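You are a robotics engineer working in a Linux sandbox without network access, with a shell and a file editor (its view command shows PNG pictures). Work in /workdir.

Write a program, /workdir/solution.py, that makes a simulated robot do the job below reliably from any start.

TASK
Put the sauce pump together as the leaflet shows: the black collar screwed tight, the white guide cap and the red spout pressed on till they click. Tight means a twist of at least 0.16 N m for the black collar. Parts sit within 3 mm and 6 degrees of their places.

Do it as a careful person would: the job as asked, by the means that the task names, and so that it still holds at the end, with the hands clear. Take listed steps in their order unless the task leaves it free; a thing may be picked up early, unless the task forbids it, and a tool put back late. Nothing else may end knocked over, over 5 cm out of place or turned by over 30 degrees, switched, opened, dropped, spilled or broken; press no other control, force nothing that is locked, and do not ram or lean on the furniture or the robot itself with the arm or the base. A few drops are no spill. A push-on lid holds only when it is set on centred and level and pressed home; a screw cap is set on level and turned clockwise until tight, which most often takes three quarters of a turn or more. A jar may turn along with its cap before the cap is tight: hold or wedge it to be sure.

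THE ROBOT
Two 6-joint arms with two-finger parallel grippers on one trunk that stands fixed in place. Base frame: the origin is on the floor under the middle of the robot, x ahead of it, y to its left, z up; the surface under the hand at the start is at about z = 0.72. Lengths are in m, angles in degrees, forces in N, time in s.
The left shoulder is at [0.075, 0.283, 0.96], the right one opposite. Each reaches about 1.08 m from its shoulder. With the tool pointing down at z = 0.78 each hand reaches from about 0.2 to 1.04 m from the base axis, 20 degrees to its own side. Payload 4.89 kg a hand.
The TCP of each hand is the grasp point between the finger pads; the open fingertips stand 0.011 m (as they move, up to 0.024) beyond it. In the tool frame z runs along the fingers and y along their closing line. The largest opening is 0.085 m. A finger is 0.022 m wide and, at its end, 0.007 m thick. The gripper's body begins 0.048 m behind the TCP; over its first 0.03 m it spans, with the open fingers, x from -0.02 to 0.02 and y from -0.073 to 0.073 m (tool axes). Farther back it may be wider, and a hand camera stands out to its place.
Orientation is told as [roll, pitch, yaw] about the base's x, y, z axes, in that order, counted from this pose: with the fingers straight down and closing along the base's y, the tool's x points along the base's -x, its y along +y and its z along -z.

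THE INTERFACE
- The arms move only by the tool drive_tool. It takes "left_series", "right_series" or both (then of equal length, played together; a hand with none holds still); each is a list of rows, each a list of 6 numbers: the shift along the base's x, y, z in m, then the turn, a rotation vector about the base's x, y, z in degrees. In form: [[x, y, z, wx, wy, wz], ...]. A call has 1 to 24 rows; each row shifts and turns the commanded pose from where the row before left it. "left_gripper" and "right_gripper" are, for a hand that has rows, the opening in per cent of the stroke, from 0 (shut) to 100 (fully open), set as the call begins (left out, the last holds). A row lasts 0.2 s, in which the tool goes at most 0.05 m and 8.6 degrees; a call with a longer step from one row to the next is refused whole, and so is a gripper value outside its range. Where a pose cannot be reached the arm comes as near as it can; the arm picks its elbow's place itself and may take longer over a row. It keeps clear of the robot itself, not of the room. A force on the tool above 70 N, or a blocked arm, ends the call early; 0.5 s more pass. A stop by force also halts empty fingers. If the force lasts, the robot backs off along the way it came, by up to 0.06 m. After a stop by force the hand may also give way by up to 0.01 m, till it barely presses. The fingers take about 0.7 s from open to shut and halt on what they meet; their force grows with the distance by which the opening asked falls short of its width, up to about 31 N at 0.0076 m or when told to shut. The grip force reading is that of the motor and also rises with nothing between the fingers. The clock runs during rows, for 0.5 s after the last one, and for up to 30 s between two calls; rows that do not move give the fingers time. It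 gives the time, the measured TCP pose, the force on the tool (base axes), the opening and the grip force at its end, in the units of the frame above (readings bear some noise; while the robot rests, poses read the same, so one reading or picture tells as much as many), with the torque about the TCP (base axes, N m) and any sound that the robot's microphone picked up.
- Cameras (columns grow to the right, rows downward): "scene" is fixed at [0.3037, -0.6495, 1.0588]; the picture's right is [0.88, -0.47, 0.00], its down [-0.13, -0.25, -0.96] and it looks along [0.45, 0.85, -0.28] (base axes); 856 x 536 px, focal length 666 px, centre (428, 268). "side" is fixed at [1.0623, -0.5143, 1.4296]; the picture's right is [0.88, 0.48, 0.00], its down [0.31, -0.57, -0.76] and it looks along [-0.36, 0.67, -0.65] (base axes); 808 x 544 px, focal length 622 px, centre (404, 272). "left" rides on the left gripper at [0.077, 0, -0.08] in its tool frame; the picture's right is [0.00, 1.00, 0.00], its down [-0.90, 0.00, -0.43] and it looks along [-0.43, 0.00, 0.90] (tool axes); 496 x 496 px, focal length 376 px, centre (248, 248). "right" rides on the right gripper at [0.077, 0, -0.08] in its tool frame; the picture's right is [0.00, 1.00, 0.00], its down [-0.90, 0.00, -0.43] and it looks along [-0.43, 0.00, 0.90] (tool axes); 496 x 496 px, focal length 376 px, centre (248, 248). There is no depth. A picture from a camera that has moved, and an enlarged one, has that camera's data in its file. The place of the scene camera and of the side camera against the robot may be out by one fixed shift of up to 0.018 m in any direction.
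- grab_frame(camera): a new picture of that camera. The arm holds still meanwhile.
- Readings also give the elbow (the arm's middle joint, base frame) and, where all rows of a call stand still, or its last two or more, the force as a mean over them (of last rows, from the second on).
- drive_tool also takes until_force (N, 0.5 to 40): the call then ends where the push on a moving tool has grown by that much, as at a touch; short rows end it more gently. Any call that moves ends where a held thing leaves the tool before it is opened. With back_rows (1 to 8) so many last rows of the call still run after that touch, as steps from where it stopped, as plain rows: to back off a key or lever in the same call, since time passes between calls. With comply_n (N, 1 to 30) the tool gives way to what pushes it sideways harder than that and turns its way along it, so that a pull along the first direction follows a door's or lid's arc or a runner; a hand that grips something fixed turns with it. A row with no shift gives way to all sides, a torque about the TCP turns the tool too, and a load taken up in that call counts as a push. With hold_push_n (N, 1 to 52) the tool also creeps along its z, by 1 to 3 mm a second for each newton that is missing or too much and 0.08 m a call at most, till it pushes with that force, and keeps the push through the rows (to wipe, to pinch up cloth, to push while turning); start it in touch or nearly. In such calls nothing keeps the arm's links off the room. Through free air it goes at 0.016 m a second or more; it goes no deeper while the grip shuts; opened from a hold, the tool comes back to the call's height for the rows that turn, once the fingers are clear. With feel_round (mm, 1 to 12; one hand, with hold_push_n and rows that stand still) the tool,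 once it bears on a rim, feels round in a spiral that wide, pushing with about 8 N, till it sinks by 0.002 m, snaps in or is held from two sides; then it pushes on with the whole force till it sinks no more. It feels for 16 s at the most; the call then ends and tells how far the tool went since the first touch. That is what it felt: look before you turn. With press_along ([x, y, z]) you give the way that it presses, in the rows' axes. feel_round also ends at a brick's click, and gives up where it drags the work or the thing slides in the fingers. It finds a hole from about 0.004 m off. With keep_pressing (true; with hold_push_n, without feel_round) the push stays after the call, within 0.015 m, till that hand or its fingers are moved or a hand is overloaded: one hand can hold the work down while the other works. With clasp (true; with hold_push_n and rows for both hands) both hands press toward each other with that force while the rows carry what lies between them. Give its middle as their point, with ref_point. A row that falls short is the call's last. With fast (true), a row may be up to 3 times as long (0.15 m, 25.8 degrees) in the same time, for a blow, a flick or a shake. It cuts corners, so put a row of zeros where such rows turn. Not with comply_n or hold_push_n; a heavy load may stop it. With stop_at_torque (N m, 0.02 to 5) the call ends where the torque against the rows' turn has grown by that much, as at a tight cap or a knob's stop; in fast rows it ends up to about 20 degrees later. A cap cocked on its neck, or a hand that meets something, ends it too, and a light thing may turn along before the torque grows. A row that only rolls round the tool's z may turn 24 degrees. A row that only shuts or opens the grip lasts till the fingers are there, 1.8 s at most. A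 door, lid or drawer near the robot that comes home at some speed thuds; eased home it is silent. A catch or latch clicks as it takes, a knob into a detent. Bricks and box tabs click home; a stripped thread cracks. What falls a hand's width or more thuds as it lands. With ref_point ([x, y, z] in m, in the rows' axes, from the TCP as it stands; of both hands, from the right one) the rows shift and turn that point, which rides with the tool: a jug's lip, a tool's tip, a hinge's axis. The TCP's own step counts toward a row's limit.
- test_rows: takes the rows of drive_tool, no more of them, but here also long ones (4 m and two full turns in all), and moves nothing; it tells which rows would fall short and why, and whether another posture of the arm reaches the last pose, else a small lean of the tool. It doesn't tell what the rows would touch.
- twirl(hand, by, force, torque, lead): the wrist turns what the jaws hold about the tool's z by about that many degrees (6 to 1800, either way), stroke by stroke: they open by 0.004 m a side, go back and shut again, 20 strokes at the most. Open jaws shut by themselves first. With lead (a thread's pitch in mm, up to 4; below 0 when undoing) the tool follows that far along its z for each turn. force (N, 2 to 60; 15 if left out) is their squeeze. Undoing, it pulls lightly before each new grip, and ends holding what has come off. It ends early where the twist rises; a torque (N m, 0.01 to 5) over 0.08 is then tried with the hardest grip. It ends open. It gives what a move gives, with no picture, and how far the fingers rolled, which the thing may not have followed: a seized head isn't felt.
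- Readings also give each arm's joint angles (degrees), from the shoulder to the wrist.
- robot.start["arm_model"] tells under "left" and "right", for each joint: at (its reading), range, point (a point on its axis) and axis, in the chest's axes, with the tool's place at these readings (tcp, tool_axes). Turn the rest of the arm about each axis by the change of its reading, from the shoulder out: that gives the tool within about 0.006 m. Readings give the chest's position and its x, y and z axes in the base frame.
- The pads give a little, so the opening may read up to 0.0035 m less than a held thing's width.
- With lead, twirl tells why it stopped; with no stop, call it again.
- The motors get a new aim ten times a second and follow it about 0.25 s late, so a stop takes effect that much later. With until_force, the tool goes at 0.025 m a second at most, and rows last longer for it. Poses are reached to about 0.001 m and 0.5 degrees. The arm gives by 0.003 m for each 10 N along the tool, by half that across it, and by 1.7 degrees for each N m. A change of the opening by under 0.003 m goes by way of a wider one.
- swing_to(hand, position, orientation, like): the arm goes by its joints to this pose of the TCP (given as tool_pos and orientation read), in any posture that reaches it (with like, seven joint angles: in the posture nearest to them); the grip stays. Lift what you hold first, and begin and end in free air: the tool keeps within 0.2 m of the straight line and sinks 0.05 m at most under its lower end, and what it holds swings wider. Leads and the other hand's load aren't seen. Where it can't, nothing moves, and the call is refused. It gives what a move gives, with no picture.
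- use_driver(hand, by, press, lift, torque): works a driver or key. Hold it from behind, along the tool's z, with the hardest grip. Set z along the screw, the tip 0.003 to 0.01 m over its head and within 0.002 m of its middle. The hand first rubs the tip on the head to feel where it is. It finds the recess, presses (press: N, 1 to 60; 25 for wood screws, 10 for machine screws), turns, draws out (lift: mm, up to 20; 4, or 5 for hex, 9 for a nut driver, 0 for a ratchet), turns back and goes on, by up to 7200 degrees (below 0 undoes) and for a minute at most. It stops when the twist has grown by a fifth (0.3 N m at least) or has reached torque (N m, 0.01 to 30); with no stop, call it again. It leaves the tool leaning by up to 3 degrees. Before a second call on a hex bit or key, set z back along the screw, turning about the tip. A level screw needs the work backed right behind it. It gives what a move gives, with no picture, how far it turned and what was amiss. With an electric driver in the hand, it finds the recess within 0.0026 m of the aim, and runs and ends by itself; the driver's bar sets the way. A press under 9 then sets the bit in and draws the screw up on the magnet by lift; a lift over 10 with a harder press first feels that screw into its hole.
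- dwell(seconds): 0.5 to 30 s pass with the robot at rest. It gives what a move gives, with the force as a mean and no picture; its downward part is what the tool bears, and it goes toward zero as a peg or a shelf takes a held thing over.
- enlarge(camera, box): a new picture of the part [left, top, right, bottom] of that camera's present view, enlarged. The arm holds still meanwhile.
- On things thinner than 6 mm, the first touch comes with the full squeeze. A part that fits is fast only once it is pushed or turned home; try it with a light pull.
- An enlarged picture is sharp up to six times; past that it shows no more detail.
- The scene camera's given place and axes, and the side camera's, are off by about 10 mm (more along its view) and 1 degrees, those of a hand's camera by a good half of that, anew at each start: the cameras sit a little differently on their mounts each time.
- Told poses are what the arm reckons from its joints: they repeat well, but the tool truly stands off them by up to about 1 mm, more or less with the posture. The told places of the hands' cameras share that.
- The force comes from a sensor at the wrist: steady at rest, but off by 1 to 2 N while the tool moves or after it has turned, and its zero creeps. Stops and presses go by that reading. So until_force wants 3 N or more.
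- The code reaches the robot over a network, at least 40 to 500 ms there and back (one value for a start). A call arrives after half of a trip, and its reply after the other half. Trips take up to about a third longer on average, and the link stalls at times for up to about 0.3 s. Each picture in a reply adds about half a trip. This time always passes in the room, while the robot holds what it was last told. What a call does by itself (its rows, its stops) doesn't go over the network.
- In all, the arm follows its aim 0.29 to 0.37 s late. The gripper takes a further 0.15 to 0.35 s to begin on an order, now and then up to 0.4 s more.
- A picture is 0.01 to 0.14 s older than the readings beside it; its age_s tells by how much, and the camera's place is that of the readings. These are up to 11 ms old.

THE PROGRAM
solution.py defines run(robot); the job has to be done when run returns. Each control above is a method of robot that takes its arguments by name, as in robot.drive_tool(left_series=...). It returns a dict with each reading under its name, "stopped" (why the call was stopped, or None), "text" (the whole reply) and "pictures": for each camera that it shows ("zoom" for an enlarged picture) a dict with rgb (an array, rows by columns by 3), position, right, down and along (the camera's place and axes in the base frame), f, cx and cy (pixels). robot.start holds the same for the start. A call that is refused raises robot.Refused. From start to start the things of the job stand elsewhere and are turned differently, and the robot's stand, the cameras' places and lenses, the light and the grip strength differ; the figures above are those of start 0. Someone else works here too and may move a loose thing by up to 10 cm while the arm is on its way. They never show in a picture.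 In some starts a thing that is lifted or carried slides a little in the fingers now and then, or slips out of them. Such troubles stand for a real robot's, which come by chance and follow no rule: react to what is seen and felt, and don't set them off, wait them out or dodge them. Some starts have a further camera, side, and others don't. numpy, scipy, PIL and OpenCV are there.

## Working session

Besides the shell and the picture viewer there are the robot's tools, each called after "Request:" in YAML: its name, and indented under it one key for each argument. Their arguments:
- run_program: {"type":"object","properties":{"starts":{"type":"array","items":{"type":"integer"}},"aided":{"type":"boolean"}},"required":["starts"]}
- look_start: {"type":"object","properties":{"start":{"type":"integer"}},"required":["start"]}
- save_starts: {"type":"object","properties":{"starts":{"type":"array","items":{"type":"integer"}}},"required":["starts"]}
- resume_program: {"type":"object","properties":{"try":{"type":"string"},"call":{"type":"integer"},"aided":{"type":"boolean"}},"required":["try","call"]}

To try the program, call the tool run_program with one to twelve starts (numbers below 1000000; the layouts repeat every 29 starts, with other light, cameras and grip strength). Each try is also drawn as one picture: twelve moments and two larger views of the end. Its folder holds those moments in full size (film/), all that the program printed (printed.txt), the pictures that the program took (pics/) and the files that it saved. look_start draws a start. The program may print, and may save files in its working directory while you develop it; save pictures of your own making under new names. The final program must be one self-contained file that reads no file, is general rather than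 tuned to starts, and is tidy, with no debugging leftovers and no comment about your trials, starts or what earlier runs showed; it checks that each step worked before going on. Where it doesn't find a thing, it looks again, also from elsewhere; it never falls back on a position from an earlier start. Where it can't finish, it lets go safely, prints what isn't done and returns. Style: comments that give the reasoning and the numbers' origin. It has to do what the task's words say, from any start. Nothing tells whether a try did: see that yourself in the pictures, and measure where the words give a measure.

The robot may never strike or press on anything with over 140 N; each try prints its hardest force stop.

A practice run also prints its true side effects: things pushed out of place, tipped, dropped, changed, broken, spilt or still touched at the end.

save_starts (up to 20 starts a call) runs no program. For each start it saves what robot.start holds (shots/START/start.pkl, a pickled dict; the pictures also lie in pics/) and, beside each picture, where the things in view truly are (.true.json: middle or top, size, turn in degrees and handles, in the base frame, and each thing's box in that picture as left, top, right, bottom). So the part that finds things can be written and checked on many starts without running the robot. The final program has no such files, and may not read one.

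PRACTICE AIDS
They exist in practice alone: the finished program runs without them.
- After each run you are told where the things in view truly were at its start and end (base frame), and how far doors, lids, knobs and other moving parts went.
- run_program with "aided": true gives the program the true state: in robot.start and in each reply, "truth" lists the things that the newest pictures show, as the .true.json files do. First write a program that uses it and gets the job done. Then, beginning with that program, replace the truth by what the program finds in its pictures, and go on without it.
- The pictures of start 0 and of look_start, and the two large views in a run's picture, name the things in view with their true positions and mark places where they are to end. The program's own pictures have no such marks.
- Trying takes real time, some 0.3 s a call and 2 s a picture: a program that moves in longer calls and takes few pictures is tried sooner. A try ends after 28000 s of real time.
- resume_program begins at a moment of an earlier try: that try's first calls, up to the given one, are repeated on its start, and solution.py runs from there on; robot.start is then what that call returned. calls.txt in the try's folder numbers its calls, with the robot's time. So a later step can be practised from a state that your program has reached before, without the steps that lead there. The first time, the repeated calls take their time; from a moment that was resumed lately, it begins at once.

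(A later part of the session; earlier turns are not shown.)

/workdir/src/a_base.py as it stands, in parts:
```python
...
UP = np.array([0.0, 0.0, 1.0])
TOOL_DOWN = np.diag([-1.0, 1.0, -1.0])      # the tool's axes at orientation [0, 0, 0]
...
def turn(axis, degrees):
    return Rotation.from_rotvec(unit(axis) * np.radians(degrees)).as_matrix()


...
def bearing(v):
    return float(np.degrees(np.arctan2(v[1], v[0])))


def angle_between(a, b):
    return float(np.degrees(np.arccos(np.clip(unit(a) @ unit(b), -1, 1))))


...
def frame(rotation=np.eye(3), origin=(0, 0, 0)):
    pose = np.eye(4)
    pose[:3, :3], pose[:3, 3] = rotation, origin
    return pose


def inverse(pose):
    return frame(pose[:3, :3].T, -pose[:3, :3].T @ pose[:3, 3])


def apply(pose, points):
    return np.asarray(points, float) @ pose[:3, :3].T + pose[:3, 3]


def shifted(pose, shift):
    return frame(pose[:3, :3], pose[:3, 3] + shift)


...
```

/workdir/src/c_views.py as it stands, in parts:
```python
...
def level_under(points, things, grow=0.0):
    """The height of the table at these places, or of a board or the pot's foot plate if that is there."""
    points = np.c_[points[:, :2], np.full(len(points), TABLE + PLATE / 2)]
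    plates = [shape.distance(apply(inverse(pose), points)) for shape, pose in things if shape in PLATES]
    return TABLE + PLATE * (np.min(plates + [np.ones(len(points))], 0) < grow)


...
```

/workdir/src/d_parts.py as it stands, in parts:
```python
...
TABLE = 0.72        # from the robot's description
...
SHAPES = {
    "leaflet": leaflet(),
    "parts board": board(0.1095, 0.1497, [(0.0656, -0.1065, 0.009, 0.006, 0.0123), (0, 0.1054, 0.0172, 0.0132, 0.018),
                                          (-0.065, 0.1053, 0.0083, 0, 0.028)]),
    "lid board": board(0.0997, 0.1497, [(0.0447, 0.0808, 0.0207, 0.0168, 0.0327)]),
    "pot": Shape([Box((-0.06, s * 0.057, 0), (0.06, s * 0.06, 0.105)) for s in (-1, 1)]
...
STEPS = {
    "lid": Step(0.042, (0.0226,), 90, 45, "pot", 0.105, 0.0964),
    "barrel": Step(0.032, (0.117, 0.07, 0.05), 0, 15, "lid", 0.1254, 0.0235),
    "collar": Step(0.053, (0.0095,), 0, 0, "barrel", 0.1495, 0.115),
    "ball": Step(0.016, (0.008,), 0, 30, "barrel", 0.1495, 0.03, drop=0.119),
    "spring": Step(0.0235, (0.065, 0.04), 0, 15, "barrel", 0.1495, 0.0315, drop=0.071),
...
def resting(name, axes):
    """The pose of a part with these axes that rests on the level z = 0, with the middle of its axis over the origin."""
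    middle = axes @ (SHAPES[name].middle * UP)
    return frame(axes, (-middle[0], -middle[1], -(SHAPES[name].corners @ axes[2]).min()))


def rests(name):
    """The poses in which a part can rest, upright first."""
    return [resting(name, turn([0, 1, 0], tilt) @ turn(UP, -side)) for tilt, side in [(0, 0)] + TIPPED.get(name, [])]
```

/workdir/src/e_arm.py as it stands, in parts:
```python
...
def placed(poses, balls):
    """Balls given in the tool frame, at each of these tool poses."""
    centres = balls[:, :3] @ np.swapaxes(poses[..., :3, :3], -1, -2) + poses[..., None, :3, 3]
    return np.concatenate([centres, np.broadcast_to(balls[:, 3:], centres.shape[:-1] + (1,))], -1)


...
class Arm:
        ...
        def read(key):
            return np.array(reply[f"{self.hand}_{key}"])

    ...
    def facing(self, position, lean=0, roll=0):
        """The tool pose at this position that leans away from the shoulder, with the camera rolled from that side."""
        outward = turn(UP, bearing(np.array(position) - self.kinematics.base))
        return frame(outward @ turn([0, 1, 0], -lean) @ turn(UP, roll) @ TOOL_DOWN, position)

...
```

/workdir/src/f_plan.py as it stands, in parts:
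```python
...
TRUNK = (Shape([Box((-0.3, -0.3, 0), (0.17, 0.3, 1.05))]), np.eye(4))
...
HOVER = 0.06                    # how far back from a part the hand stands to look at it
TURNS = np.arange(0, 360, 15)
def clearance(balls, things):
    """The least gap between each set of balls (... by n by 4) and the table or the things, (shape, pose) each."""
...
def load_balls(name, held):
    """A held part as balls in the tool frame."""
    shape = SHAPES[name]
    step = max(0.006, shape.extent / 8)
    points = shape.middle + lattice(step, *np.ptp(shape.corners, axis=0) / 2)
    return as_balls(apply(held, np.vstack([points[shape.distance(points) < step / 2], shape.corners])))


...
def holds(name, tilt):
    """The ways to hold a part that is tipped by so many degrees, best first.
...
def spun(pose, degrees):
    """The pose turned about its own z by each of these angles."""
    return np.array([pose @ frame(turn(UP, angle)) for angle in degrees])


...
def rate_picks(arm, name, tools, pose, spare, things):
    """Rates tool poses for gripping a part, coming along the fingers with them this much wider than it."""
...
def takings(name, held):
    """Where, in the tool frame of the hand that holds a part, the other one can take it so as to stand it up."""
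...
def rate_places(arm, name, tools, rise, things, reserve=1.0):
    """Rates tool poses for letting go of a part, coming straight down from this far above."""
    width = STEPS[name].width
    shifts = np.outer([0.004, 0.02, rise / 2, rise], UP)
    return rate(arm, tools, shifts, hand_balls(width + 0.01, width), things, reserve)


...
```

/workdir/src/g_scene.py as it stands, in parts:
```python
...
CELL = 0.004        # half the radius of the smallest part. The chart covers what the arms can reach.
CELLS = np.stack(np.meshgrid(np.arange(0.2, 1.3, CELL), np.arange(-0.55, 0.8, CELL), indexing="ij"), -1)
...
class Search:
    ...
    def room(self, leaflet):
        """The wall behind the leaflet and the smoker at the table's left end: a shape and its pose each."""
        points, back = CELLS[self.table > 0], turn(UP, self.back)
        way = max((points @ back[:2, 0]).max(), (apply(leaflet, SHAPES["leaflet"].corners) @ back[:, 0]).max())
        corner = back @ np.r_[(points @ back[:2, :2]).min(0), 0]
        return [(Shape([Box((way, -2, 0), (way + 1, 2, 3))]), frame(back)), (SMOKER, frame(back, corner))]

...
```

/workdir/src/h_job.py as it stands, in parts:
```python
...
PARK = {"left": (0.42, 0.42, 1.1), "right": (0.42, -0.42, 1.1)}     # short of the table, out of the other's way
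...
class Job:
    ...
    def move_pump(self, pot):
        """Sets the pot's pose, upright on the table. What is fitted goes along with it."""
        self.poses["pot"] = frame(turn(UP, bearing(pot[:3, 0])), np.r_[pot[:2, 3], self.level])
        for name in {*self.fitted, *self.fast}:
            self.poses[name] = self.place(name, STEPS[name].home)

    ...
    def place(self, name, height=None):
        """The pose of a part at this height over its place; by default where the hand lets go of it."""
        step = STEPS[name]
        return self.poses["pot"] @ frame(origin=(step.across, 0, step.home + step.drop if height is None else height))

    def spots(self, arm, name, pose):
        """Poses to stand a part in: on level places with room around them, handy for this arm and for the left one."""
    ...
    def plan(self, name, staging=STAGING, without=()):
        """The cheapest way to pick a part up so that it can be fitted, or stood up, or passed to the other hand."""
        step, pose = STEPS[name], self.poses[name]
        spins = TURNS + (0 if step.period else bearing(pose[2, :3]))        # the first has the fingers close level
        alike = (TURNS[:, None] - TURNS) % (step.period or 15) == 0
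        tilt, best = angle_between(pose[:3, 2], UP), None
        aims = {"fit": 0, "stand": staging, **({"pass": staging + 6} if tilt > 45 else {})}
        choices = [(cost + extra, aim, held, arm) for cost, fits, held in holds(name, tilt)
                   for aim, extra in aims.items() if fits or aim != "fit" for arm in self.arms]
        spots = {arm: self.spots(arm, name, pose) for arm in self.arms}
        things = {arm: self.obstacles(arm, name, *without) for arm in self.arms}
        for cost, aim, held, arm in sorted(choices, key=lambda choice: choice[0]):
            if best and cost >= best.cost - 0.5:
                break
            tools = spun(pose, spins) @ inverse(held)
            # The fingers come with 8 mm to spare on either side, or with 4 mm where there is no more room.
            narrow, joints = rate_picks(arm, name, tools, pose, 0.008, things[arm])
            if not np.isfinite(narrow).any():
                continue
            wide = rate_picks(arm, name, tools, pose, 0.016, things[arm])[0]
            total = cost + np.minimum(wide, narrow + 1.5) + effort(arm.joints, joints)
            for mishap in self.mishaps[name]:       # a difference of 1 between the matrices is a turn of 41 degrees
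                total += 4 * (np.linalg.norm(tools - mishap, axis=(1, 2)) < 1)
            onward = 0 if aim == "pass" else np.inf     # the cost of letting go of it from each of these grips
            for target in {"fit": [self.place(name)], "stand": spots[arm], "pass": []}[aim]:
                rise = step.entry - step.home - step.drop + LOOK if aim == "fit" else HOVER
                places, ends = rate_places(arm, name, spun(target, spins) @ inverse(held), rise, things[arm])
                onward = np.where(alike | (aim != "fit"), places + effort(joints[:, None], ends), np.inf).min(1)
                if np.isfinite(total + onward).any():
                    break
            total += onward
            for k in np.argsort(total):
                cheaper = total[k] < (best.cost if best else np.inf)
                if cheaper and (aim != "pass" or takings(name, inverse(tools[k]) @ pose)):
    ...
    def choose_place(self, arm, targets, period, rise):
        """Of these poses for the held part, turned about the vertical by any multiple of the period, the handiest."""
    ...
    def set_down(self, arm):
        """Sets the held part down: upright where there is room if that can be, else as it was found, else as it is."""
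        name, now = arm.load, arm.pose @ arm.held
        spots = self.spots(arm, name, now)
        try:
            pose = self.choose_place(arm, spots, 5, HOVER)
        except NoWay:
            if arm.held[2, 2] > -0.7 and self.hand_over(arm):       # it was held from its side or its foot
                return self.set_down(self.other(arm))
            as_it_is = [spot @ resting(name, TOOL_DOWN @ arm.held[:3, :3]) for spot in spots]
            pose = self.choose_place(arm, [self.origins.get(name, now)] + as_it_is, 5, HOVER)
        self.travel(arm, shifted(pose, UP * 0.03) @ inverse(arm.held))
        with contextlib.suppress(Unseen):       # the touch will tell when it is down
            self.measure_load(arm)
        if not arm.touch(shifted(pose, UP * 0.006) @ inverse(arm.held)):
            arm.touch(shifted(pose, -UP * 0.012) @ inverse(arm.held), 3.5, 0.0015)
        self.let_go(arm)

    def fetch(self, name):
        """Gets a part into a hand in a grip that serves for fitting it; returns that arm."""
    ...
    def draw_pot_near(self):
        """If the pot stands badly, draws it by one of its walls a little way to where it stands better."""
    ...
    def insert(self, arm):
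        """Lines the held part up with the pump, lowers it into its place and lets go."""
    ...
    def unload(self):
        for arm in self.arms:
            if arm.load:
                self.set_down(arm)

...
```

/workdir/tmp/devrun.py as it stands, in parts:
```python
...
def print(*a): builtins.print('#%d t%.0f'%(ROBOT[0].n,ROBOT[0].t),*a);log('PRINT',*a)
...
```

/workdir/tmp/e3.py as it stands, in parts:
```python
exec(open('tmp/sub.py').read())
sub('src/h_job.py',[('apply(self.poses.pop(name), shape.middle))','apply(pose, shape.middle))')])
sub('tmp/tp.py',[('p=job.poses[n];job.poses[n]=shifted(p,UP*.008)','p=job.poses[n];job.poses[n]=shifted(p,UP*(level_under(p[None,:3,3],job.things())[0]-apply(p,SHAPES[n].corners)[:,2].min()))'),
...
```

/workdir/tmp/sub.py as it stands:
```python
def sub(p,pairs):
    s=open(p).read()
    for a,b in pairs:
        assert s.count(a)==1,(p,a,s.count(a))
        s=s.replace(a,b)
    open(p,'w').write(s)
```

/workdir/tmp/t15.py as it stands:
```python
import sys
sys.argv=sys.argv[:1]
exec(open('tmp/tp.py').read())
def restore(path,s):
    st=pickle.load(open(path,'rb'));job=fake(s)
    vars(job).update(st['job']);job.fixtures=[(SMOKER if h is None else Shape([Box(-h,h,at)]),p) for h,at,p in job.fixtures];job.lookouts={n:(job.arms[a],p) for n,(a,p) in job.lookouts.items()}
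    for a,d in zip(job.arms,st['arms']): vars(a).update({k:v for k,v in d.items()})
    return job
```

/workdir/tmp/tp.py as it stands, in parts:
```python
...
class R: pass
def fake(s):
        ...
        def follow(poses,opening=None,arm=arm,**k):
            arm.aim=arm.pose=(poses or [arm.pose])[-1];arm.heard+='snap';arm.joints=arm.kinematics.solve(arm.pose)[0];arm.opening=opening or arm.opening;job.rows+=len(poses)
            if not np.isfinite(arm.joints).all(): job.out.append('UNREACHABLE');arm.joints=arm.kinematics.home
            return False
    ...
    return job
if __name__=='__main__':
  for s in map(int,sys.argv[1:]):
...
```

```bash
cd /workdir; for d in runs/018* runs/019* runs/020* runs/022* runs/024* runs/032* runs/034*; do grep -H "measure_load" $d/log.txt 2>/dev/null | python3 -c "
import sys,re
for l in sys.stdin:
    m=re.search(r'moved \[([^\]]*)\]',l);v=[float(x) for x in m.group(1).split()]
    sh=float(re.search(r'share (\S+)',l).group(1))
    if sh>.45 and (max(map(abs,v[:3]))>3.5 or max(map(abs,v[3:]))>4): print(l.split('/')[1],re.sub(r' +',' ',l.split(':',1)[1].strip())[:170])
"; done
```

```text
018_start9 #224 t644 FIT f043 measure_load spring share 0.55 moved [-0. 1.6 -0.9 -4.7 0.5 -0. ] at [849.1 49.7 822.7] ERR [0.2 3.4 5.3] tilt 5 true 0 0.3s
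018_start9 #260 t717 FIT f054 measure_load cap share 0.62 moved [-1.7 1.3 3.7 -1.1 -1.7 0. ] at [846.6 49.1 979.4] ERR [ 0.4 -0.7 -0.1] tilt 2 true 2 0.4s
020_start11 #78 t179 FIT f016 measure_load collar share 0.71 moved [ 0.2 -3.3 -4.7 3.2 -0.7 -0. ] at [900.9 187.8 919.7] ERR [ 0.8 0.3 -0.4] tilt 3 true 4 0.5s
020_start5 #42 t105 FIT f006 measure_load lid share 0.80 moved [ 0.4 -0.6 -3.8 -2.9 2.1 -5.3] at [830. 100.3 876.3] ERR [-0.5 -0. -1.2] tilt 4 true 4 yaw -0.2 0.4s
022_start12 #114 t423 FIT f022 measure_load ball share 0.64 moved [ 2. -2.8 -5.3 0. 0. 0. ] at [846.8 98.7 919.1] ERR [ 1.8 -2.4 -4.9] tilt 0 true 0 0.4s
022_start12 #121 t435 FIT f026 measure_load ball share 0.66 moved [-2.3 3.2 5.2 -0. -0. -0. ] at [843. 104.7 874.5] ERR [-0. -0.3 -1.5] tilt 0 true 0 0.3s
022_start13 #59 t173 FIT f010 measure_load barrel share 0.80 moved [-1.6 -1.2 -5.1 -1.8 1. -0. ] at [751.4 464.8 753. ] ERR [ 1.4 -0.3 0.9] tilt 2 true 3 0.6s
022_start13 #247 t692 FIT f061 measure_load cup share 0.75 moved [-1.9 0.3 3.6 0.3 -0.9 -0. ] at [656.6 162.4 795.5] ERR [ 1.4 -0.7 -0.5] tilt 1 true 1 1.0s
024_start30 #59 t157 FIT f011 measure_load barrel share 0.71 moved [ 0.4 1.9 -14.5 4.9 -0. 0. ] at [816.3 284.1 743.9] ERR [-0.7 2.7 -1.3] tilt 5 true 8 0.5s
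024_start30 #79 t195 FIT f018 measure_load barrel share 0.46 moved [ 0.8 0.6 -10.3 0. -0.3 0. ] at [816.6 282.8 747.8] ERR [ 0.2 -0.1 1.8] tilt 0 true 0 0.7s
024_start39 #273 t864 FIT f052 measure_load piston share 0.61 moved [-0.3 0.2 -0.6 -2.2 -5.9 0.6] at [790.9 374.4 770.4] ERR [ 0.5 0. -5.1] tilt 96 true 90 0.3s
024_start39 #290 t906 FIT f056 measure_load piston share 0.74 moved [ 0.1 0.6 -1.7 -3.5 4.2 -0. ] at [784.4 376.1 755.8] ERR [ 1.3 0.6 -1.4] tilt 5 true 6 0.3s
024_start42 #452 t1176 FIT f088 measure_load spout share 0.55 moved [ 1.8 0.2 5.4 0.6 -3.9 -0. ] at [802. 210.3 980.8] ERR [ 1.4 -0.5 4.2] tilt 4 true 177 yaw 0.4 0.5s
024_start42 #453 t1176 FIT f089 measure_load spout share 0.55 moved [ 1.5 0. 7.7 0.8 -9.9 -0.2] at [801.7 210.2 983.1] ERR [ 0.2 -0.6 1.1] tilt 10 true 177 yaw 0.2 0.6s
024_start42 #456 t1179 FIT f091 measure_load spout share 0.59 moved [-0.2 0.2 2.5 0.5 -6. -0.1] at [799.7 210.1 977.6] ERR [-0.3 -0.6 0.7] tilt 6 true 180 yaw 0.2 0.5s
024_start42 #459 t1182 FIT f093 measure_load spout share 0.56 moved [ 0.2 -1.4 1.8 -4.5 -5.3 -0.2] at [764.1 219.7 977.3] ERR [-0.8 -0.9 -1.7] tilt 7 true 174 yaw 0.3 0.9s
024_start42 #464 t1190 FIT f097 measure_load spout share 0.54 moved [ 0.8 -2.2 2.1 -8.6 -5.2 -0.3] at [768.3 169.4 928. ] ERR [-0.6 -0.3 -1.6] tilt 10 true 174 yaw -0.7 0.9s
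024_start42 #468 t1195 FIT f099 measure_load spout share 0.48 moved [ 0.2 -2.2 2. -8.4 -4.2 -0.3] at [768.6 168.8 928.5] ERR [-1.1 -0.1 -0.1] tilt 10 true 174 yaw -0.4 0.7s
024_start42 #472 t1200 FIT f101 measure_load spout share 0.58 moved [-0.2 -0.4 -2.9 -0.6 7.4 0.1] at [765.7 170.8 924.7] ERR [ 1.1 -0. 3.6] tilt 8 true 172 yaw -0.3 0.7s
024_start42 #484 t1217 FIT f107 measure_load spout share 0.57 moved [-0.6 -0.1 2.6 0.4 -6.8 0.2] at [769.1 171.8 926.6] ERR [-1. -0.6 0.2] tilt 7 true 180 yaw 0.0 0.6s
024_start42 #488 t1222 FIT f109 measure_load spout share 0.49 moved [-1. -0.1 3.8 0.5 -2.4 -0.2] at [764.6 170.6 930.7] ERR [-1.8 -0.2 1.8] tilt 3 true 173 yaw -0.7 0.6s
024_start42 #496 t1232 FIT f113 measure_load spout share 0.60 moved [ 0. 0.2 2.2 0.6 -4.8 0.2] at [767.3 173.5 926.4] ERR [-0.5 -0.5 0.9] tilt 5 true 179 yaw -0.5 0.9s
024_start42 #500 t1238 FIT f115 measure_load spout share 0.52 moved [ 0. -1.2 1.8 -5.3 -4.8 -0.1] at [767.6 170.1 928.4] ERR [-1.2 -0.6 -0.9] tilt 7 true 174 yaw -0.4 0.8s
024_start42 #504 t1243 FIT f117 measure_load spout share 0.51 moved [ 0.3 -1.6 2.2 -5.4 -4.7 -0. ] at [767.7 170.1 928.8] ERR [-1.1 -0.6 -0.4] tilt 7 true 174 yaw -0.3 0.9s
024_start42 #516 t1260 FIT f123 measure_load spout share 0.51 moved [ 0.5 -2.4 1.4 -8.9 -4.6 -0.1] at [767.9 168.4 928.2] ERR [-0.9 -0.4 -0.8] tilt 10 true 174 yaw -0.4 0.8s
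024_start44 #343 t977 FIT f066 measure_load cup share 0.81 moved [-0. 2.5 -4. -2.6 -0.1 -0. ] at [695.9 156.3 735.9] ERR [-0.1 -0. -0.1] tilt 3 true 3 0.8s
024_start44 #404 t1128 FIT f079 measure_load spout share 0.58 moved [ 0.7 0. -0.5 -0.3 -6.3 -0.5] at [790.2 83.8 974.5] ERR [-0.3 0.8 -1. ] tilt 6 true 180 yaw 0.0 0.5s
024_start44 #418 t1152 FIT f087 measure_load spout share 0.59 moved [-1.9 2.5 3.1 0.8 -5.4 -0.4] at [773.3 82.6 926.7] ERR [-3. 2.5 -0.6] tilt 5 true 174 yaw -1.2 0.6s
024_start44 #422 t1158 FIT f089 measure_load spout share 0.59 moved [-1.6 2.6 3.5 1. -5.2 -0.4] at [773.9 81.1 926.8] ERR [-2.7 2.7 -0.6] tilt 5 true 174 yaw -0.7 0.6s
024_start44 #426 t1164 FIT f091 measure_load spout share 0.59 moved [-1.6 2.8 4.2 1.1 -6.2 -0.3] at [774.3 83.6 927.8] ERR [-3.1 3.4 0.1] tilt 6 true 173 yaw -1.3 0.7s
024_start44 #434 t1176 FIT f095 measure_load spout share 0.51 moved [-0.5 2.2 2.5 -0.1 -4.3 0.5] at [773.5 83.6 929.9] ERR [-4.3 5. -0.4] tilt 5 true 169 yaw -1.1 0.8s
024_start44 #442 t1187 FIT f099 measure_load spout share 0.53 moved [ 0.3 1.5 1.8 1. -5.3 0.3] at [776.5 83.2 928.9] ERR [-4.4 4.4 -1. ] tilt 5 true 168 yaw -1.2 0.8s
024_start46 #216 t603 FIT f038 measure_load spring share 0.68 moved [ 3.1 4.1 0.6 2.5 -1.9 -0. ] at [842.3 183.5 925. ] ERR [ 2.9 3.5 -0.3] tilt 3 true 0 0.4s
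032_start70 #216 t617 FIT f033 measure_load spring share 0.65 moved [ 4.9 1.5 1.1 0.5 -2.1 -0. ] at [849.2 101.4 925.5] ERR [3.5 1.7 1.2] tilt 2 true 0 0.4s
034_start45 #130 t402 FIT f031 measure_load spring share 0.60 moved [ 4. -1.3 -0.7 -0.5 -2.2 -0. ] at [795.3 80.5 923.6] ERR [ 2.7 -0.2 -0.7] tilt 2 true 0 0.4s
034_start45 #194 t550 FIT f045 measure_load piston share 0.49 moved [ -0.1 -0.8 -19.6 -4.6 0.7 -0. ] at [808. 289.5 738.7] ERR [0.5 1.7 0.5] tilt 5 true 0 0.3s
034_start59 #208 t561 FIT f053 measure_load ring share 0.79 moved [-0.5 0. 7. 0.4 0.6 0. ] at [824.2 26.5 982.5] ERR [ 0.3 -0.5 -0.5] tilt 1 true 1 0.5s
034_start71 #259 t699 FIT f063 measure_load cup share 0.81 moved [-3.9 -0.6 -0.5 0.6 -1.8 0. ] at [652.9 162.3 791. ] ERR [ 0.4 0.2 -0. ] tilt 2 true 2 0.5s
```

```bash
cd /workdir; for d in runs/01[5-9]* runs/02* runs/03*; do [ -f $d/log.txt ] && grep -B1 "PRINT.*slipped" $d/log.txt | grep -v "^--" | sed "s#^#$(basename $d) #" | cut -c1-210; done; grep -n "DONE spring" -A62 runs/034_start45/log.txt | cut -c1-230 | grep -v "gripper': 100" | sed -n 8,60p
```

```text
018_start4 #214 t560     drive l 22  [0.7595, 0.3013, 1.1359] F [6.1, 1.1, -1.0] T [-0.24, 0.55, -0.2] o 0.0316 {'stopped': 'stopped in row 10 (left hand): the held thing left the tool; the commanded pose is no
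018_start4 #214 t560 PRINT leaving: the lid slipped out of the fingers
018_start9 #47 t125     drive l 11  [0.8726, 0.3045, 0.7811] F [1.1, 1.2, -1.1] T [-0.13, 0.12, 0.0] o 0.034 {'stopped': 'stopped in row 2 (left hand): the held thing left the tool; the commanded pose is now th
018_start9 #47 t125 PRINT lid: the lid slipped out of the fingers
020_start16 #38 t104     drive l 12  [0.9033, 0.1974, 0.9107] F [0.4, 1.4, -3.3] T [-0.12, 0.02, 0.02] o 0.034 {'stopped': 'stopped in row 9 (left hand): the held thing left the tool; the commanded pose is now 
020_start16 #38 t104 PRINT lid: the lid slipped out of the fingers
020_start33 #95 t243     drive l 24 {'until_force': 6} [0.8249, 0.0365, 0.9353] F [-0.4, -0.7, 0.3] T [0.11, -0.05, 0.01] o 0.0239 {'stopped': 'stopped in row 24 (left hand): the held thing left the tool; the c
020_start33 #95 t243 PRINT barrel: the barrel slipped out of the fingers
022_start16 #228 t628     drive l 24  [0.8716, 0.1416, 0.9073] F [2.4, 1.4, 1.3] T [-0.19, 0.35, -0.03] o 0.0462 {'stopped': 'stopped in row 15 (left hand): the held thing left the tool; the commanded pose is n
022_start16 #228 t628 PRINT cup: the cup slipped out of the fingers
022_start6 #58 t186     drive l 14  [0.8242, 0.3977, 0.8168] F [0.4, 0.3, -0.5] T [-0.07, 0.13, 0.0] o 0.0205 
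022_start6 #58 t186 PRINT barrel: the barrel slipped out of the fingers
022_start6 #288 t864     drive l 17  [0.6336, -0.0576, 0.8005] F [-0.8, 1.2, 0.0] T [-0.16, -0.11, 0.01] o 0.0305 {'stopped': 'stopped in row 3 (left hand): the held thing left the tool; the commanded pose is n
022_start6 #288 t864 PRINT spout: the spout slipped out of the fingers
022_start7 #286 t868     drive l 24 {'until_force': 6} [0.7382, 0.1396, 0.7899] F [0.4, 0.2, -0.1] T [-0.01, 0.06, -0.02] o 0.0429 {'stopped': 'stopped in row 12 (left hand): the held thing left the tool; the c
022_start7 #286 t868 PRINT cup: the cup slipped out of the fingers
032_start58 #78 t219     drive l 12  [0.7767, 0.28, 0.9147] F [-0.7, 0.4, -0.5] T [-0.07, -0.13, -0.02] o 0.0324 {'stopped': 'stopped in row 10 (left hand): the held thing left the tool; the commanded pose is n
032_start58 #78 t219 PRINT lid: the lid slipped out of the fingers
032_start70 #386 t1009     drive l 24  [0.6468, -0.1034, 0.9836] F [-0.7, -1.5, -1.4] T [0.07, -0.15, 0.31] o 0.03 {'stopped': 'stopped in row 19 (left hand): the held thing left the tool; the commanded pose is
032_start70 #386 t1009 PRINT spout: the spout slipped out of the fingers
034_start36 #214 t588     drive r 9  [0.8382, -0.0104, 0.9482] F [0.9, -0.5, -1.0] T [0.04, 0.12, 0.0] o 0.016 {'stopped': 'stopped in row 7 (right hand): the held thing left the tool; the commanded pose is now
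034_start36 #214 t588 PRINT ring: the ring slipped out of the fingers
034_start40 #130 t451     drive r 13  [0.7393, -0.0241, 0.9437] F [-1.1, 1.0, -2.5] T [-0.19, -0.15, -0.03] o 0.018 {'stopped': 'stopped in row 11 (right hand): the held thing left the tool; the commanded pose 
034_start40 #130 t451 PRINT spring: the spring slipped out of the fingers
034_start45 #151 t447     drive l 13  [0.7264, -0.0228, 0.9801] F [-0.5, -2.9, 0.8] T [0.32, -0.03, -0.04] o 0.0016 {'stopped': 'stopped in row 11 (left hand): the held thing left the tool; the commanded pose i
034_start45 #151 t447 PRINT piston: the piston slipped out of the fingers
034_start66 #171 t485     drive l 15  [0.802, 0.1853, 1.0001] F [0.1, 0.5, 0.4] T [-0.08, 0.02, -0.04] o 0.0317 {'stopped': 'stopped in row 15 (left hand): the held thing left the tool; the commanded pose is no
034_start66 #171 t485 PRINT cap: the cap slipped out of the fingers
034_start68 #38 t112     drive l 13  [0.9038, 0.2704, 0.9124] F [-0.4, 1.4, -0.7] T [-0.14, -0.04, 0.0] o 0.0343 {'stopped': 'stopped in row 7 (left hand): the held thing left the tool; the commanded pose is no
034_start68 #38 t112 PRINT lid: the lid slipped out of the fingers
034_start68 #228 t619     drive l 14  [0.6619, 0.0703, 0.9858] F [0.7, 0.1, -0.2] T [0.0, 0.11, -0.02] o 0.0165 {'stopped': 'stopped in row 13 (left hand): the held thing left the tool; the commanded pose is no
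034_start68 #228 t619 PRINT ring: the ring slipped out of the fingers
158-#148 t440     drive l 10 {'until_force': 5} [0.5689, -0.1797, 0.8009] F [-0.7, 0.2, 0.1] T [-0.03, -0.11, -0.01] o 0.0256 
159-#149 t442     drive l 1 {'left_gripper': 2.4} [0.5689, -0.1797, 0.8008] F [-0.6, -0.2, 0.2] T [0.02, -0.08, -0.02] o 0.0096 
160-#150 t443     drive l 3  [0.5687, -0.1796, 0.8203] F [0.0, 0.2, -1.1] T [-0.03, -0.01, -0.02] o 0.0096 
161-#151 t447     drive l 13  [0.7264, -0.0228, 0.9801] F [-0.5, -2.9, 0.8] T [0.32, -0.03, -0.04] o 0.0016 {'stopped': 'stopped in row 11 (left hand): the held thing left the tool; the commanded pose is now the measured one', 'he
162-#151 t447 PRINT piston: the piston slipped out of the fingers
163-#152 t448     drive l 1 {'left_gripper': 11.3} [0.7257, -0.0235, 0.9788] F [0.9, -1.1, 0.0] T [0.15, 0.11, -0.02] o 0.0092 
164-#153 t449     drive l 2  [0.7259, -0.0238, 0.9987] F [1.0, -1.0, -0.1] T [0.13, 0.12, -0.04] o 0.0092 
171-#165 t481     drive l 22  [0.4203, 0.4207, 1.0989] F [-1.9, 1.5, -0.8] T [-0.21, -0.28, 0.01] o 0.0853 
176-#173 t496 SURVEY 12s {'parts board': [-1, 0, 0], 'lid board': [-2, 0, 0], 'pot': [0, -1, 0], 'lid': [-1, -1, 0], 'barrel': [0, -1, -1], 'collar': [-1, -1, 0], 'ball': [0, -1, 0], 'spring': [-1, 0, -1], 'piston': [-1, 0, 1], 'c
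177-#174 t513     drive r 24  [0.4503, -0.4061, 1.1093] F [0.6, 0.4, -1.3] T [-0.03, 0.09, -0.02] o 0.0853 
178-#175 t515     drive r 4  [0.4199, -0.4203, 1.0996] F [0.7, 0.4, -0.6] T [-0.03, 0.11, 0.0] o 0.0853 
180-#177 t519 FIT f037 check piston share 0.13 moved [-0.5 -1.  -0.7 -0.9  0.2  0. ] at [790.4  80.1 836. ] ERR [171.5 221.8 108. ] tilt 1 true 0 0.5s
181-#177 t519 FIT f038 check piston share 0.31 moved [ 1.1  0.2 14.3  5.5 -3.6  0. ] at [791.9  81.4 859. ] ERR [170.3 218.5 130.7] tilt 7 true 0 0.6s
182-#177 t519 CHECK piston False
185-#181 t529 FIT f039 inspect piston share 0.65 moved [-0.4 -0.1  0.6 -0.3  1.1 -0. ] at [ 618.4 -141.1  729.5] ERR [-0.6 -0.   1.5] tilt 0 true 0 0.7s
186-#181 t529 FIT f040 inspect piston share 0.64 moved [-0.   0.   1.5 -0.   0.   0. ] at [ 618.4 -141.   729.5] ERR [-0.6  0.   1.5] tilt 0 true 0 0.6s
187-#181 t529 PLAN piston ('left', 'cost 0.2 lean 0', 0.026000000000000002, True) 0.1s
188-#182 t533     drive l 3 {'left_gripper': 30.6} [0.6183, -0.1403, 0.8622] F [-5.9, 5.0, -1.7] T [-0.72, -0.8, 0.04] o 0.026 
189-#183 t533 FIT f041 pick piston share 0.58 moved [ 0.1 -0.4 -0.7  0.   0.   0. ] at [ 618.6 -141.4  728.8] ERR [-0.4 -0.4  0.8] tilt 0 true 0 0.3s
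190-#184 t535     drive l 1  [0.6187, -0.1414, 0.8463] F [-5.5, 4.9, -1.4] T [-0.72, -0.76, 0.04] o 0.026 
191-#185 t537     drive l 9 {'until_force': 5} [0.6188, -0.1415, 0.8014] F [0.3, 0.0, 0.0] T [0.0, 0.04, -0.02] o 0.026 
192-#186 t539     drive l 1 {'left_gripper': 2.4} [0.6188, -0.1415, 0.8014] F [0.1, 0.2, 0.2] T [-0.01, 0.03, -0.02] o 0.01 
193-#187 t540     drive l 3  [0.619, -0.1416, 0.8217] F [0.4, 0.4, -1.5] T [-0.07, 0.06, -0.01] o 0.0064 
194-#188 t544     drive l 12  [0.7909, 0.0822, 0.9975] F [-0.1, -0.5, -0.3] T [0.07, -0.01, -0.01] o 0.0064 
195-#189 t544 FIT f042 measure_load piston share 0.29 moved [ 0.6  0.9 -0.7  0.9 -1.1 -0. ] at [791.3  83.3 924.1] ERR [-0.4 -0.5 20.1] tilt 1 true 0 0.5s
196-#190 t544 FIT f043 measure_load piston share 0.39 moved [ 0.2  0.5 -8.2  5.6 -2.1 -0. ] at [790.9  82.9 916.7] ERR [-1.5 -3.2 12.4] tilt 6 true 0 0.6s
197-#190 t544 PRINT piston: the piston does not show in the fingers
198-#191 t547     drive l 1  [0.791, 0.0818, 1.0] F [0.0, -0.1, -0.7] T [0.02, 0.01, -0.01] o 0.0064 
199-#192 t550     drive l 10  [0.8081, 0.2902, 0.8309] F [-0.7, 0.5, -1.0] T [-0.08, -0.11, 0.0] o 0.0064 
200-#193 t550 FIT f044 measure_load piston share 0.24 moved [ 0.9  1.5 -1.1  1.6 -0.9  0. ] at [809.1 291.9 757.2] ERR [ 0.4 -0.3 19.2] tilt 2 true 0 0.3s
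201-#194 t550 FIT f045 measure_load piston share 0.49 moved [ -0.1  -0.8 -19.6  -4.6   0.7  -0. ] at [808.  289.5 738.7] ERR [0.5 1.7 0.5] tilt 5 true 0 0.3s
202-#195 t552     drive l 2 {'until_force': 5} [0.8065, 0.2842, 0.8259] F [0.3, 0.1, -0.7] T [-0.01, 0.05, -0.01] o 0.0064 
203-#196 t554     drive l 12 {'until_force': 3.5} [0.8066, 0.2838, 0.8223] F [-0.4, -0.8, 0.2] T [0.08, -0.05, 0.01] o 0.0064 {'stopped': 'the tool changed by as much as was asked'}
204-#197 t556     drive l 1 {'left_gripper': 23.5} [0.8066, 0.2838, 0.8223] F [-0.1, -0.5, -0.5] T [0.07, -0.01, 0.01] o 0.02 
205-#198 t558     drive l 5  [0.8065, 0.2839, 0.8818] F [-0.5, -0.7, -1.2] T [0.11, -0.08, -0.01] o 0.02 
206-#198 t558 SET_DOWN
```

```bash
cd /workdir; export OMP_NUM_THREADS=1 OPENBLAS_NUM_THREADS=1; cp -r src tmp/src_run034; cat > tmp/e1.py <<'E'
exec(open('tmp/sub.py').read())
sub('src/h_job.py',[
('''        """The cheapest way to pick a part up so that it can be fitted, or stood up, or passed to the other hand."""
''','''        """The cheapest way to pick a part up so as to fit it, or else to stand it up first. One that lies
        may have to be passed to the other hand for that, or to be laid where there is more room."""
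'''),
('''**({"pass": staging + 6} if tilt > 45 else {})}''','''**({"pass": staging + 6, "lay": staging + 14} if tilt > 45 else {})}'''),
('''            onward = 0 if aim == "pass" else np.inf     # the cost of letting go of it from each of these grips
            for target in {"fit": [self.place(name)], "stand": spots[arm], "pass": []}[aim]:
''','''            onward = 0 if aim in ("pass", "lay") else np.inf        # the cost of letting go of it from each grip
            for target in {"fit": [self.place(name)], "stand": spots[arm]}.get(aim, ()):
'''),
('''        """Sets the held part down: upright where there is room if that can be, else as it was found, else as it is."""''',
 '''        """Sets the held part down where there is room: upright if that can be, else as it was found, else as it is."""'''),
('''            as_it_is = [spot @ resting(name, TOOL_DOWN @ arm.held[:3, :3]) for spot in spots]
            pose = self.choose_place(arm, [self.origins.get(name, now)] + as_it_is, 5, HOVER)
''','''            # If it has slid up between the fingers, they meet the table first and it has to fall the last bit.
            origin = self.origins.get(name, now)
            ways = itertools.product((origin[:3, :3], TOOL_DOWN @ arm.held[:3, :3]), (0, 0.005, 0.01, 0.02), spots)
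            targets = [shifted(spot @ resting(name, axes), UP * fall) for axes, fall, spot in ways]
            pose = self.choose_place(arm, targets + [origin], 5, HOVER)
'''),
])
E
python3 tmp/e1.py; cat > tmp/t63.py <<'E'
exec(open('tmp/t15.py').read())
job=restore('runs/034_start36/state_ring267.pkl',7);job.cur='ring'
try: job.insert(job.fetch('ring'));print('ok',job.out)
except Trouble as e: print(e,job.out)
job=restore('runs/034_start59/state_ring228.pkl',1);job.cur='ring'
try: job.unload();print(job.poses['ring'])
except Trouble as e: print(e,job.out)
E
time python3 tmp/t63.py
cat > tmp/mc.py <<'E'
import sys
A=sys.argv[1:];sys.argv=sys.argv[:1]
exec(open('tmp/tp.py').read())
seed=int(A[0])
def scene(s,n,job,P):
    job.poses=dict(P);job.out=[];job.cur=n;job.mishaps={k:[] for k in STEPS};job.origins={};job.fast=set();job.lookouts={}
    job.fitted=list(STEPS)[:list(STEPS).index(n)];job.move_pump(P['pot'])
    for arm in job.arms: arm.load=None;arm.follow([arm.facing(PARK[arm.hand])],.085)
def landing(job,n,rest,rng,P):
    things=job.things(n);a,b=P[n][:3,3],job.place(n)[:3,3]
    for _ in range(500):
        c=a+(b-a)*rng.uniform(-.2,1.2)+rng.normal(0,.05,3);c[2]=0
        i,j=np.round((c[:2]-CELLS[0,0])/CELL).astype(int)
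        if not(0<=i<CELLS.shape[0] and 0<=j<CELLS.shape[1] and job.table[i,j]): continue
        p=frame(turn(UP,rng.uniform(0,360)),c)@rest;lv=level_under(apply(p,SHAPES[n].corners),things)
        if np.ptp(lv): continue
        p=shifted(p,UP*lv[0])
        if clearance(placed(p,load_balls(n,np.eye(4)))+(0,0,.001,0),things+job.fixtures[1:])>0: return p
if __name__=='__main__':
 for s in map(int,A[1].split(',')):
  job=fake(s);job.fixtures=[TRUNK,*job.search.room(job.poses['leaflet'])]
  job.drag=lambda arm,tool,shift:job.poses.__setitem__('pot',shifted(job.poses['pot'],shift))
  for arm in job.arms: arm.follow([arm.facing(PARK[arm.hand])],.085)
  job.draw_pot_near();P=dict(job.poses)
  for n in A[2:] or STEPS:
    for k,rest in enumerate(rests(n)):
        rng=np.random.default_rng([seed,s,list(STEPS).index(n),k]);scene(s,n,job,P);p=landing(job,n,rest,rng,P)
        if p is None: continue
        job.poses[n]=p;job.origins[n]=P[n];t=time.time()
        for attempt in range(3):
            try: job.insert(job.fetch(n));r='ok';break
            except Trouble as e:
                r='FAIL %s'%e;job.out.append('[%s]'%e)
                if 'get at' in r: break
        print(s,n,k,round(angle_between(rest[:3,2],UP)),apply(inverse(P['pot']),apply(p,SHAPES[n].middle)).round(3).tolist(),''.join(job.out),r,'%.0fs'%(time.time()-t),flush=True)
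E
(python3 tmp/mc.py 1 0,1,2,3,4,5,6,7,8,9 > tmp/mc_a.txt 2>&1 &) ; (python3 tmp/mc.py 1 10,11,12,13,14,15,16,17,18,19 > tmp/mc_b.txt 2>&1 &); sleep 420; cat tmp/mc_a.txt tmp/mc_b.txt | wc -l; grep -h -v " ok " tmp/mc_a.txt tmp/mc_b.txt
```

```text
the ring cannot be held the right way ['r90/24 ', 'noHO(2s) ', 'l30/31 ', 'l30/39 ', 'l30/48 ']
[[ 0.09 -1.   -0.    0.75]
 [ 1.    0.09  0.    0.29]
 [-0.   -0.    1.    0.73]
 [ 0.    0.    0.    1.  ]]
27
real	1m45.313s
user	1m43.849s
sys	0m1.424s
```

```bash
cd /workdir; cat tmp/mc_a.txt tmp/mc_b.txt; nproc; uptime
```

```text
0 lid 0 0 [-0.148, 0.198, 0.022] l0/1  ok 2s
0 barrel 0 0 [-0.152, 0.133, 0.071] l0/1  ok 2s
0 barrel 1 87 [-0.109, 0.205, 0.027] l45/7 l0/1  ok 5s
0 collar 0 0 [0.316, -0.233, 0.009] r30/7 l0/1  ok 3s
0 collar 1 90 [0.246, -0.111, 0.026] r45/21 l150/22 HO(3s) l0/1  ok 41s
0 collar 2 180 [-0.136, 0.027, 0.009] l180/10 HO(3s) l0/1  ok 12s
0 ball 0 0 [0.081, -0.104, 0.008] l0/3  ok 3s
0 spring 0 0 [0.182, -0.279, 0.05] r15/2  ok 2s
0 spring 1 90 [-0.024, -0.197, 0.02] l60/10 l0/0  ok 16s
0 piston 0 0 [0.061, -0.343, 0.049] l0/1  ok 3s
0 piston 1 90 [-0.044, -0.31, 0.02] l30/8 l0/0  ok 9s
0 cap 0 0 [0.035, -0.215, 0.014] l0/2  ok 3s
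10 lid 0 0 [0.41, -0.18, 0.014] l30/4  ok 2s
10 barrel 0 0 [0.2, -0.006, 0.071] l0/1  ok 2s
10 barrel 1 87 [0.267, -0.042, 0.027] l90/11 l0/1  ok 14s
10 collar 0 0 [-0.114, 0.089, 0.017] l0/1  ok 2s
10 collar 1 90 [-0.173, 0.05, 0.034] l150/13 HO(3s) l0/1  ok 15s
10 collar 2 180 [-0.11, 0.129, 0.017] l180/10 HO(2s) l0/1  ok 11s
10 ball 0 0 [-0.15, 0.216, 0.008] l0/2  ok 2s
10 spring 0 0 [-0.17, 0.062, 0.05] l0/0  ok 2s
10 spring 1 90 [-0.134, 0.078, 0.02] l90/12 l0/0  ok 21s
10 piston 0 0 [0.016, -0.207, 0.041] l0/1  ok 2s
10 piston 1 90 [0.031, -0.137, 0.012] r45/8 l0/0  ok 13s
10 cap 0 0 [-0.159, 0.044, 0.014] l0/2  ok 3s
10 cap 1 90 [-0.168, 0.127, 0.027] r150/12 HO(3s) l0/2  ok 31s
10 cap 2 180 [-0.217, 0.119, 0.015] l180/11 HO(3s) l0/2  ok 12s
10 ring 0 0 [-0.367, 0.001, 0.007] l0/2  ok 2s
2
 20:12:45 up 15:35,  0 users,  load average: 2.05, 1.70, 1.41
```

```bash
cd /workdir; export OMP_NUM_THREADS=1 OPENBLAS_NUM_THREADS=1; pkill -f mc.py; cat > tmp/t64.py <<'E'
exec(open('tmp/t15.py').read())
job=fake(10);arm=job.arms[0]
for name in ('ring','cap','collar','cup'):
  for tilt,rest in ((0,rests(name)[0]),(90,rests(name)[1])):
    pose=frame(origin=(.6,.28,TABLE))@rest;spins=TURNS+bearing(pose[2,:3]);out=[]
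    for cost,fits,held in holds(name,90):
        tools=spun(pose,spins)@inverse(held)
        if tilt: c,j=rate_picks(arm,name,tools,pose,.008,[])
        else: c,j=rate_places(arm,name,tools,HOVER,[])
        if np.isfinite(c).any():
            k=np.argmin(c);out.append('%.1f:%d%s'%(cost,round(angle_between(-held[:3,2],UP)),'T' if tilt and takings(name,inverse(tools[k])@pose) else ''))
    print(name,'pick lying' if tilt else 'place upright',' '.join(dict.fromkeys(out)))
E
python3 tmp/t64.py
```

```text
ring place upright 1.3:0 1.5:0
ring pick lying 3.0:30 3.3:30 3.5:30 3.7:30 4.0:45 4.0:135 4.3:45 4.3:135 4.5:45 4.5:135 4.7:45 4.7:135 5.0:60 5.0:120 5.3:60 5.3:120 5.5:60 5.5:120 5.7:60 5.7:120 6.6:90 7.0:90 7.3:90 7.5:90 7.7:90
cap place upright 1.3:0 1.5:0
cap pick lying 2.0:30 2.6:30 3.0:30 3.0:45 3.0:135 3.3:30 3.5:30 3.6:45 3.6:135 3.7:30 3.7:150T 4.0:45 4.0:135 4.0:60 4.0:120 4.3:45 4.3:135T 4.5:45 4.5:135T 4.6:60 4.6:120 4.7:45 4.7:135T 5.0:60 5.0:120 5.3:60 5.3:120 5.5:60 5.5:120 5.7:60 5.7:120 6.0:90 6.6:90 7.0:90 7.3:90 7.5:90 7.7:90
collar place upright 1.0:0 1.3:0 1.5:0
collar pick lying 2.0:30 2.6:30 3.0:30 3.0:45 3.0:135 3.3:30 3.3:150T 3.5:30 3.5:150T 3.6:45 3.6:135 3.7:30 3.7:150T 4.0:45 4.0:135 4.0:60 4.0:120 4.3:45 4.3:135 4.5:45 4.5:135 4.6:60 4.6:120 4.7:45 4.7:135 5.0:60 5.0:120 5.3:60 5.3:120 5.5:60 5.5:120 5.7:60 5.7:120 6.0:90 6.6:90 7.0:90 7.3:90 7.5:90 7.7:90
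cup place upright 0.0:0 0.6:0 1.0:0 1.0:15 1.3:0 1.5:0 1.6:15 2.0:15 2.0:30 2.3:15 2.5:15 2.6:30 3.0:30 3.0:45 3.3:30 3.5:30 3.6:45 3.7:30 4.0:45 4.0:60 4.3:45 4.5:45 4.6:60 4.7:45 5.0:60 5.3:60 5.5:60 5.7:60
cup pick lying 2.0:30 2.6:30 3.0:30 3.0:45 3.0:135 3.3:30 3.3:150T 3.5:30 3.5:150T 3.6:45 3.6:135 3.7:30 3.7:150T 4.0:45 4.0:135 4.0:60 4.0:120 4.3:45 4.3:135 4.5:45 4.5:135 4.6:60 4.6:120 4.7:45 4.7:135 5.0:60 5.0:120 5.3:60 5.3:120 5.5:60 5.5:120 5.7:60 5.7:120 6.0:90 6.6:90 7.0:90 7.3:90 7.5:90 7.7:90
```

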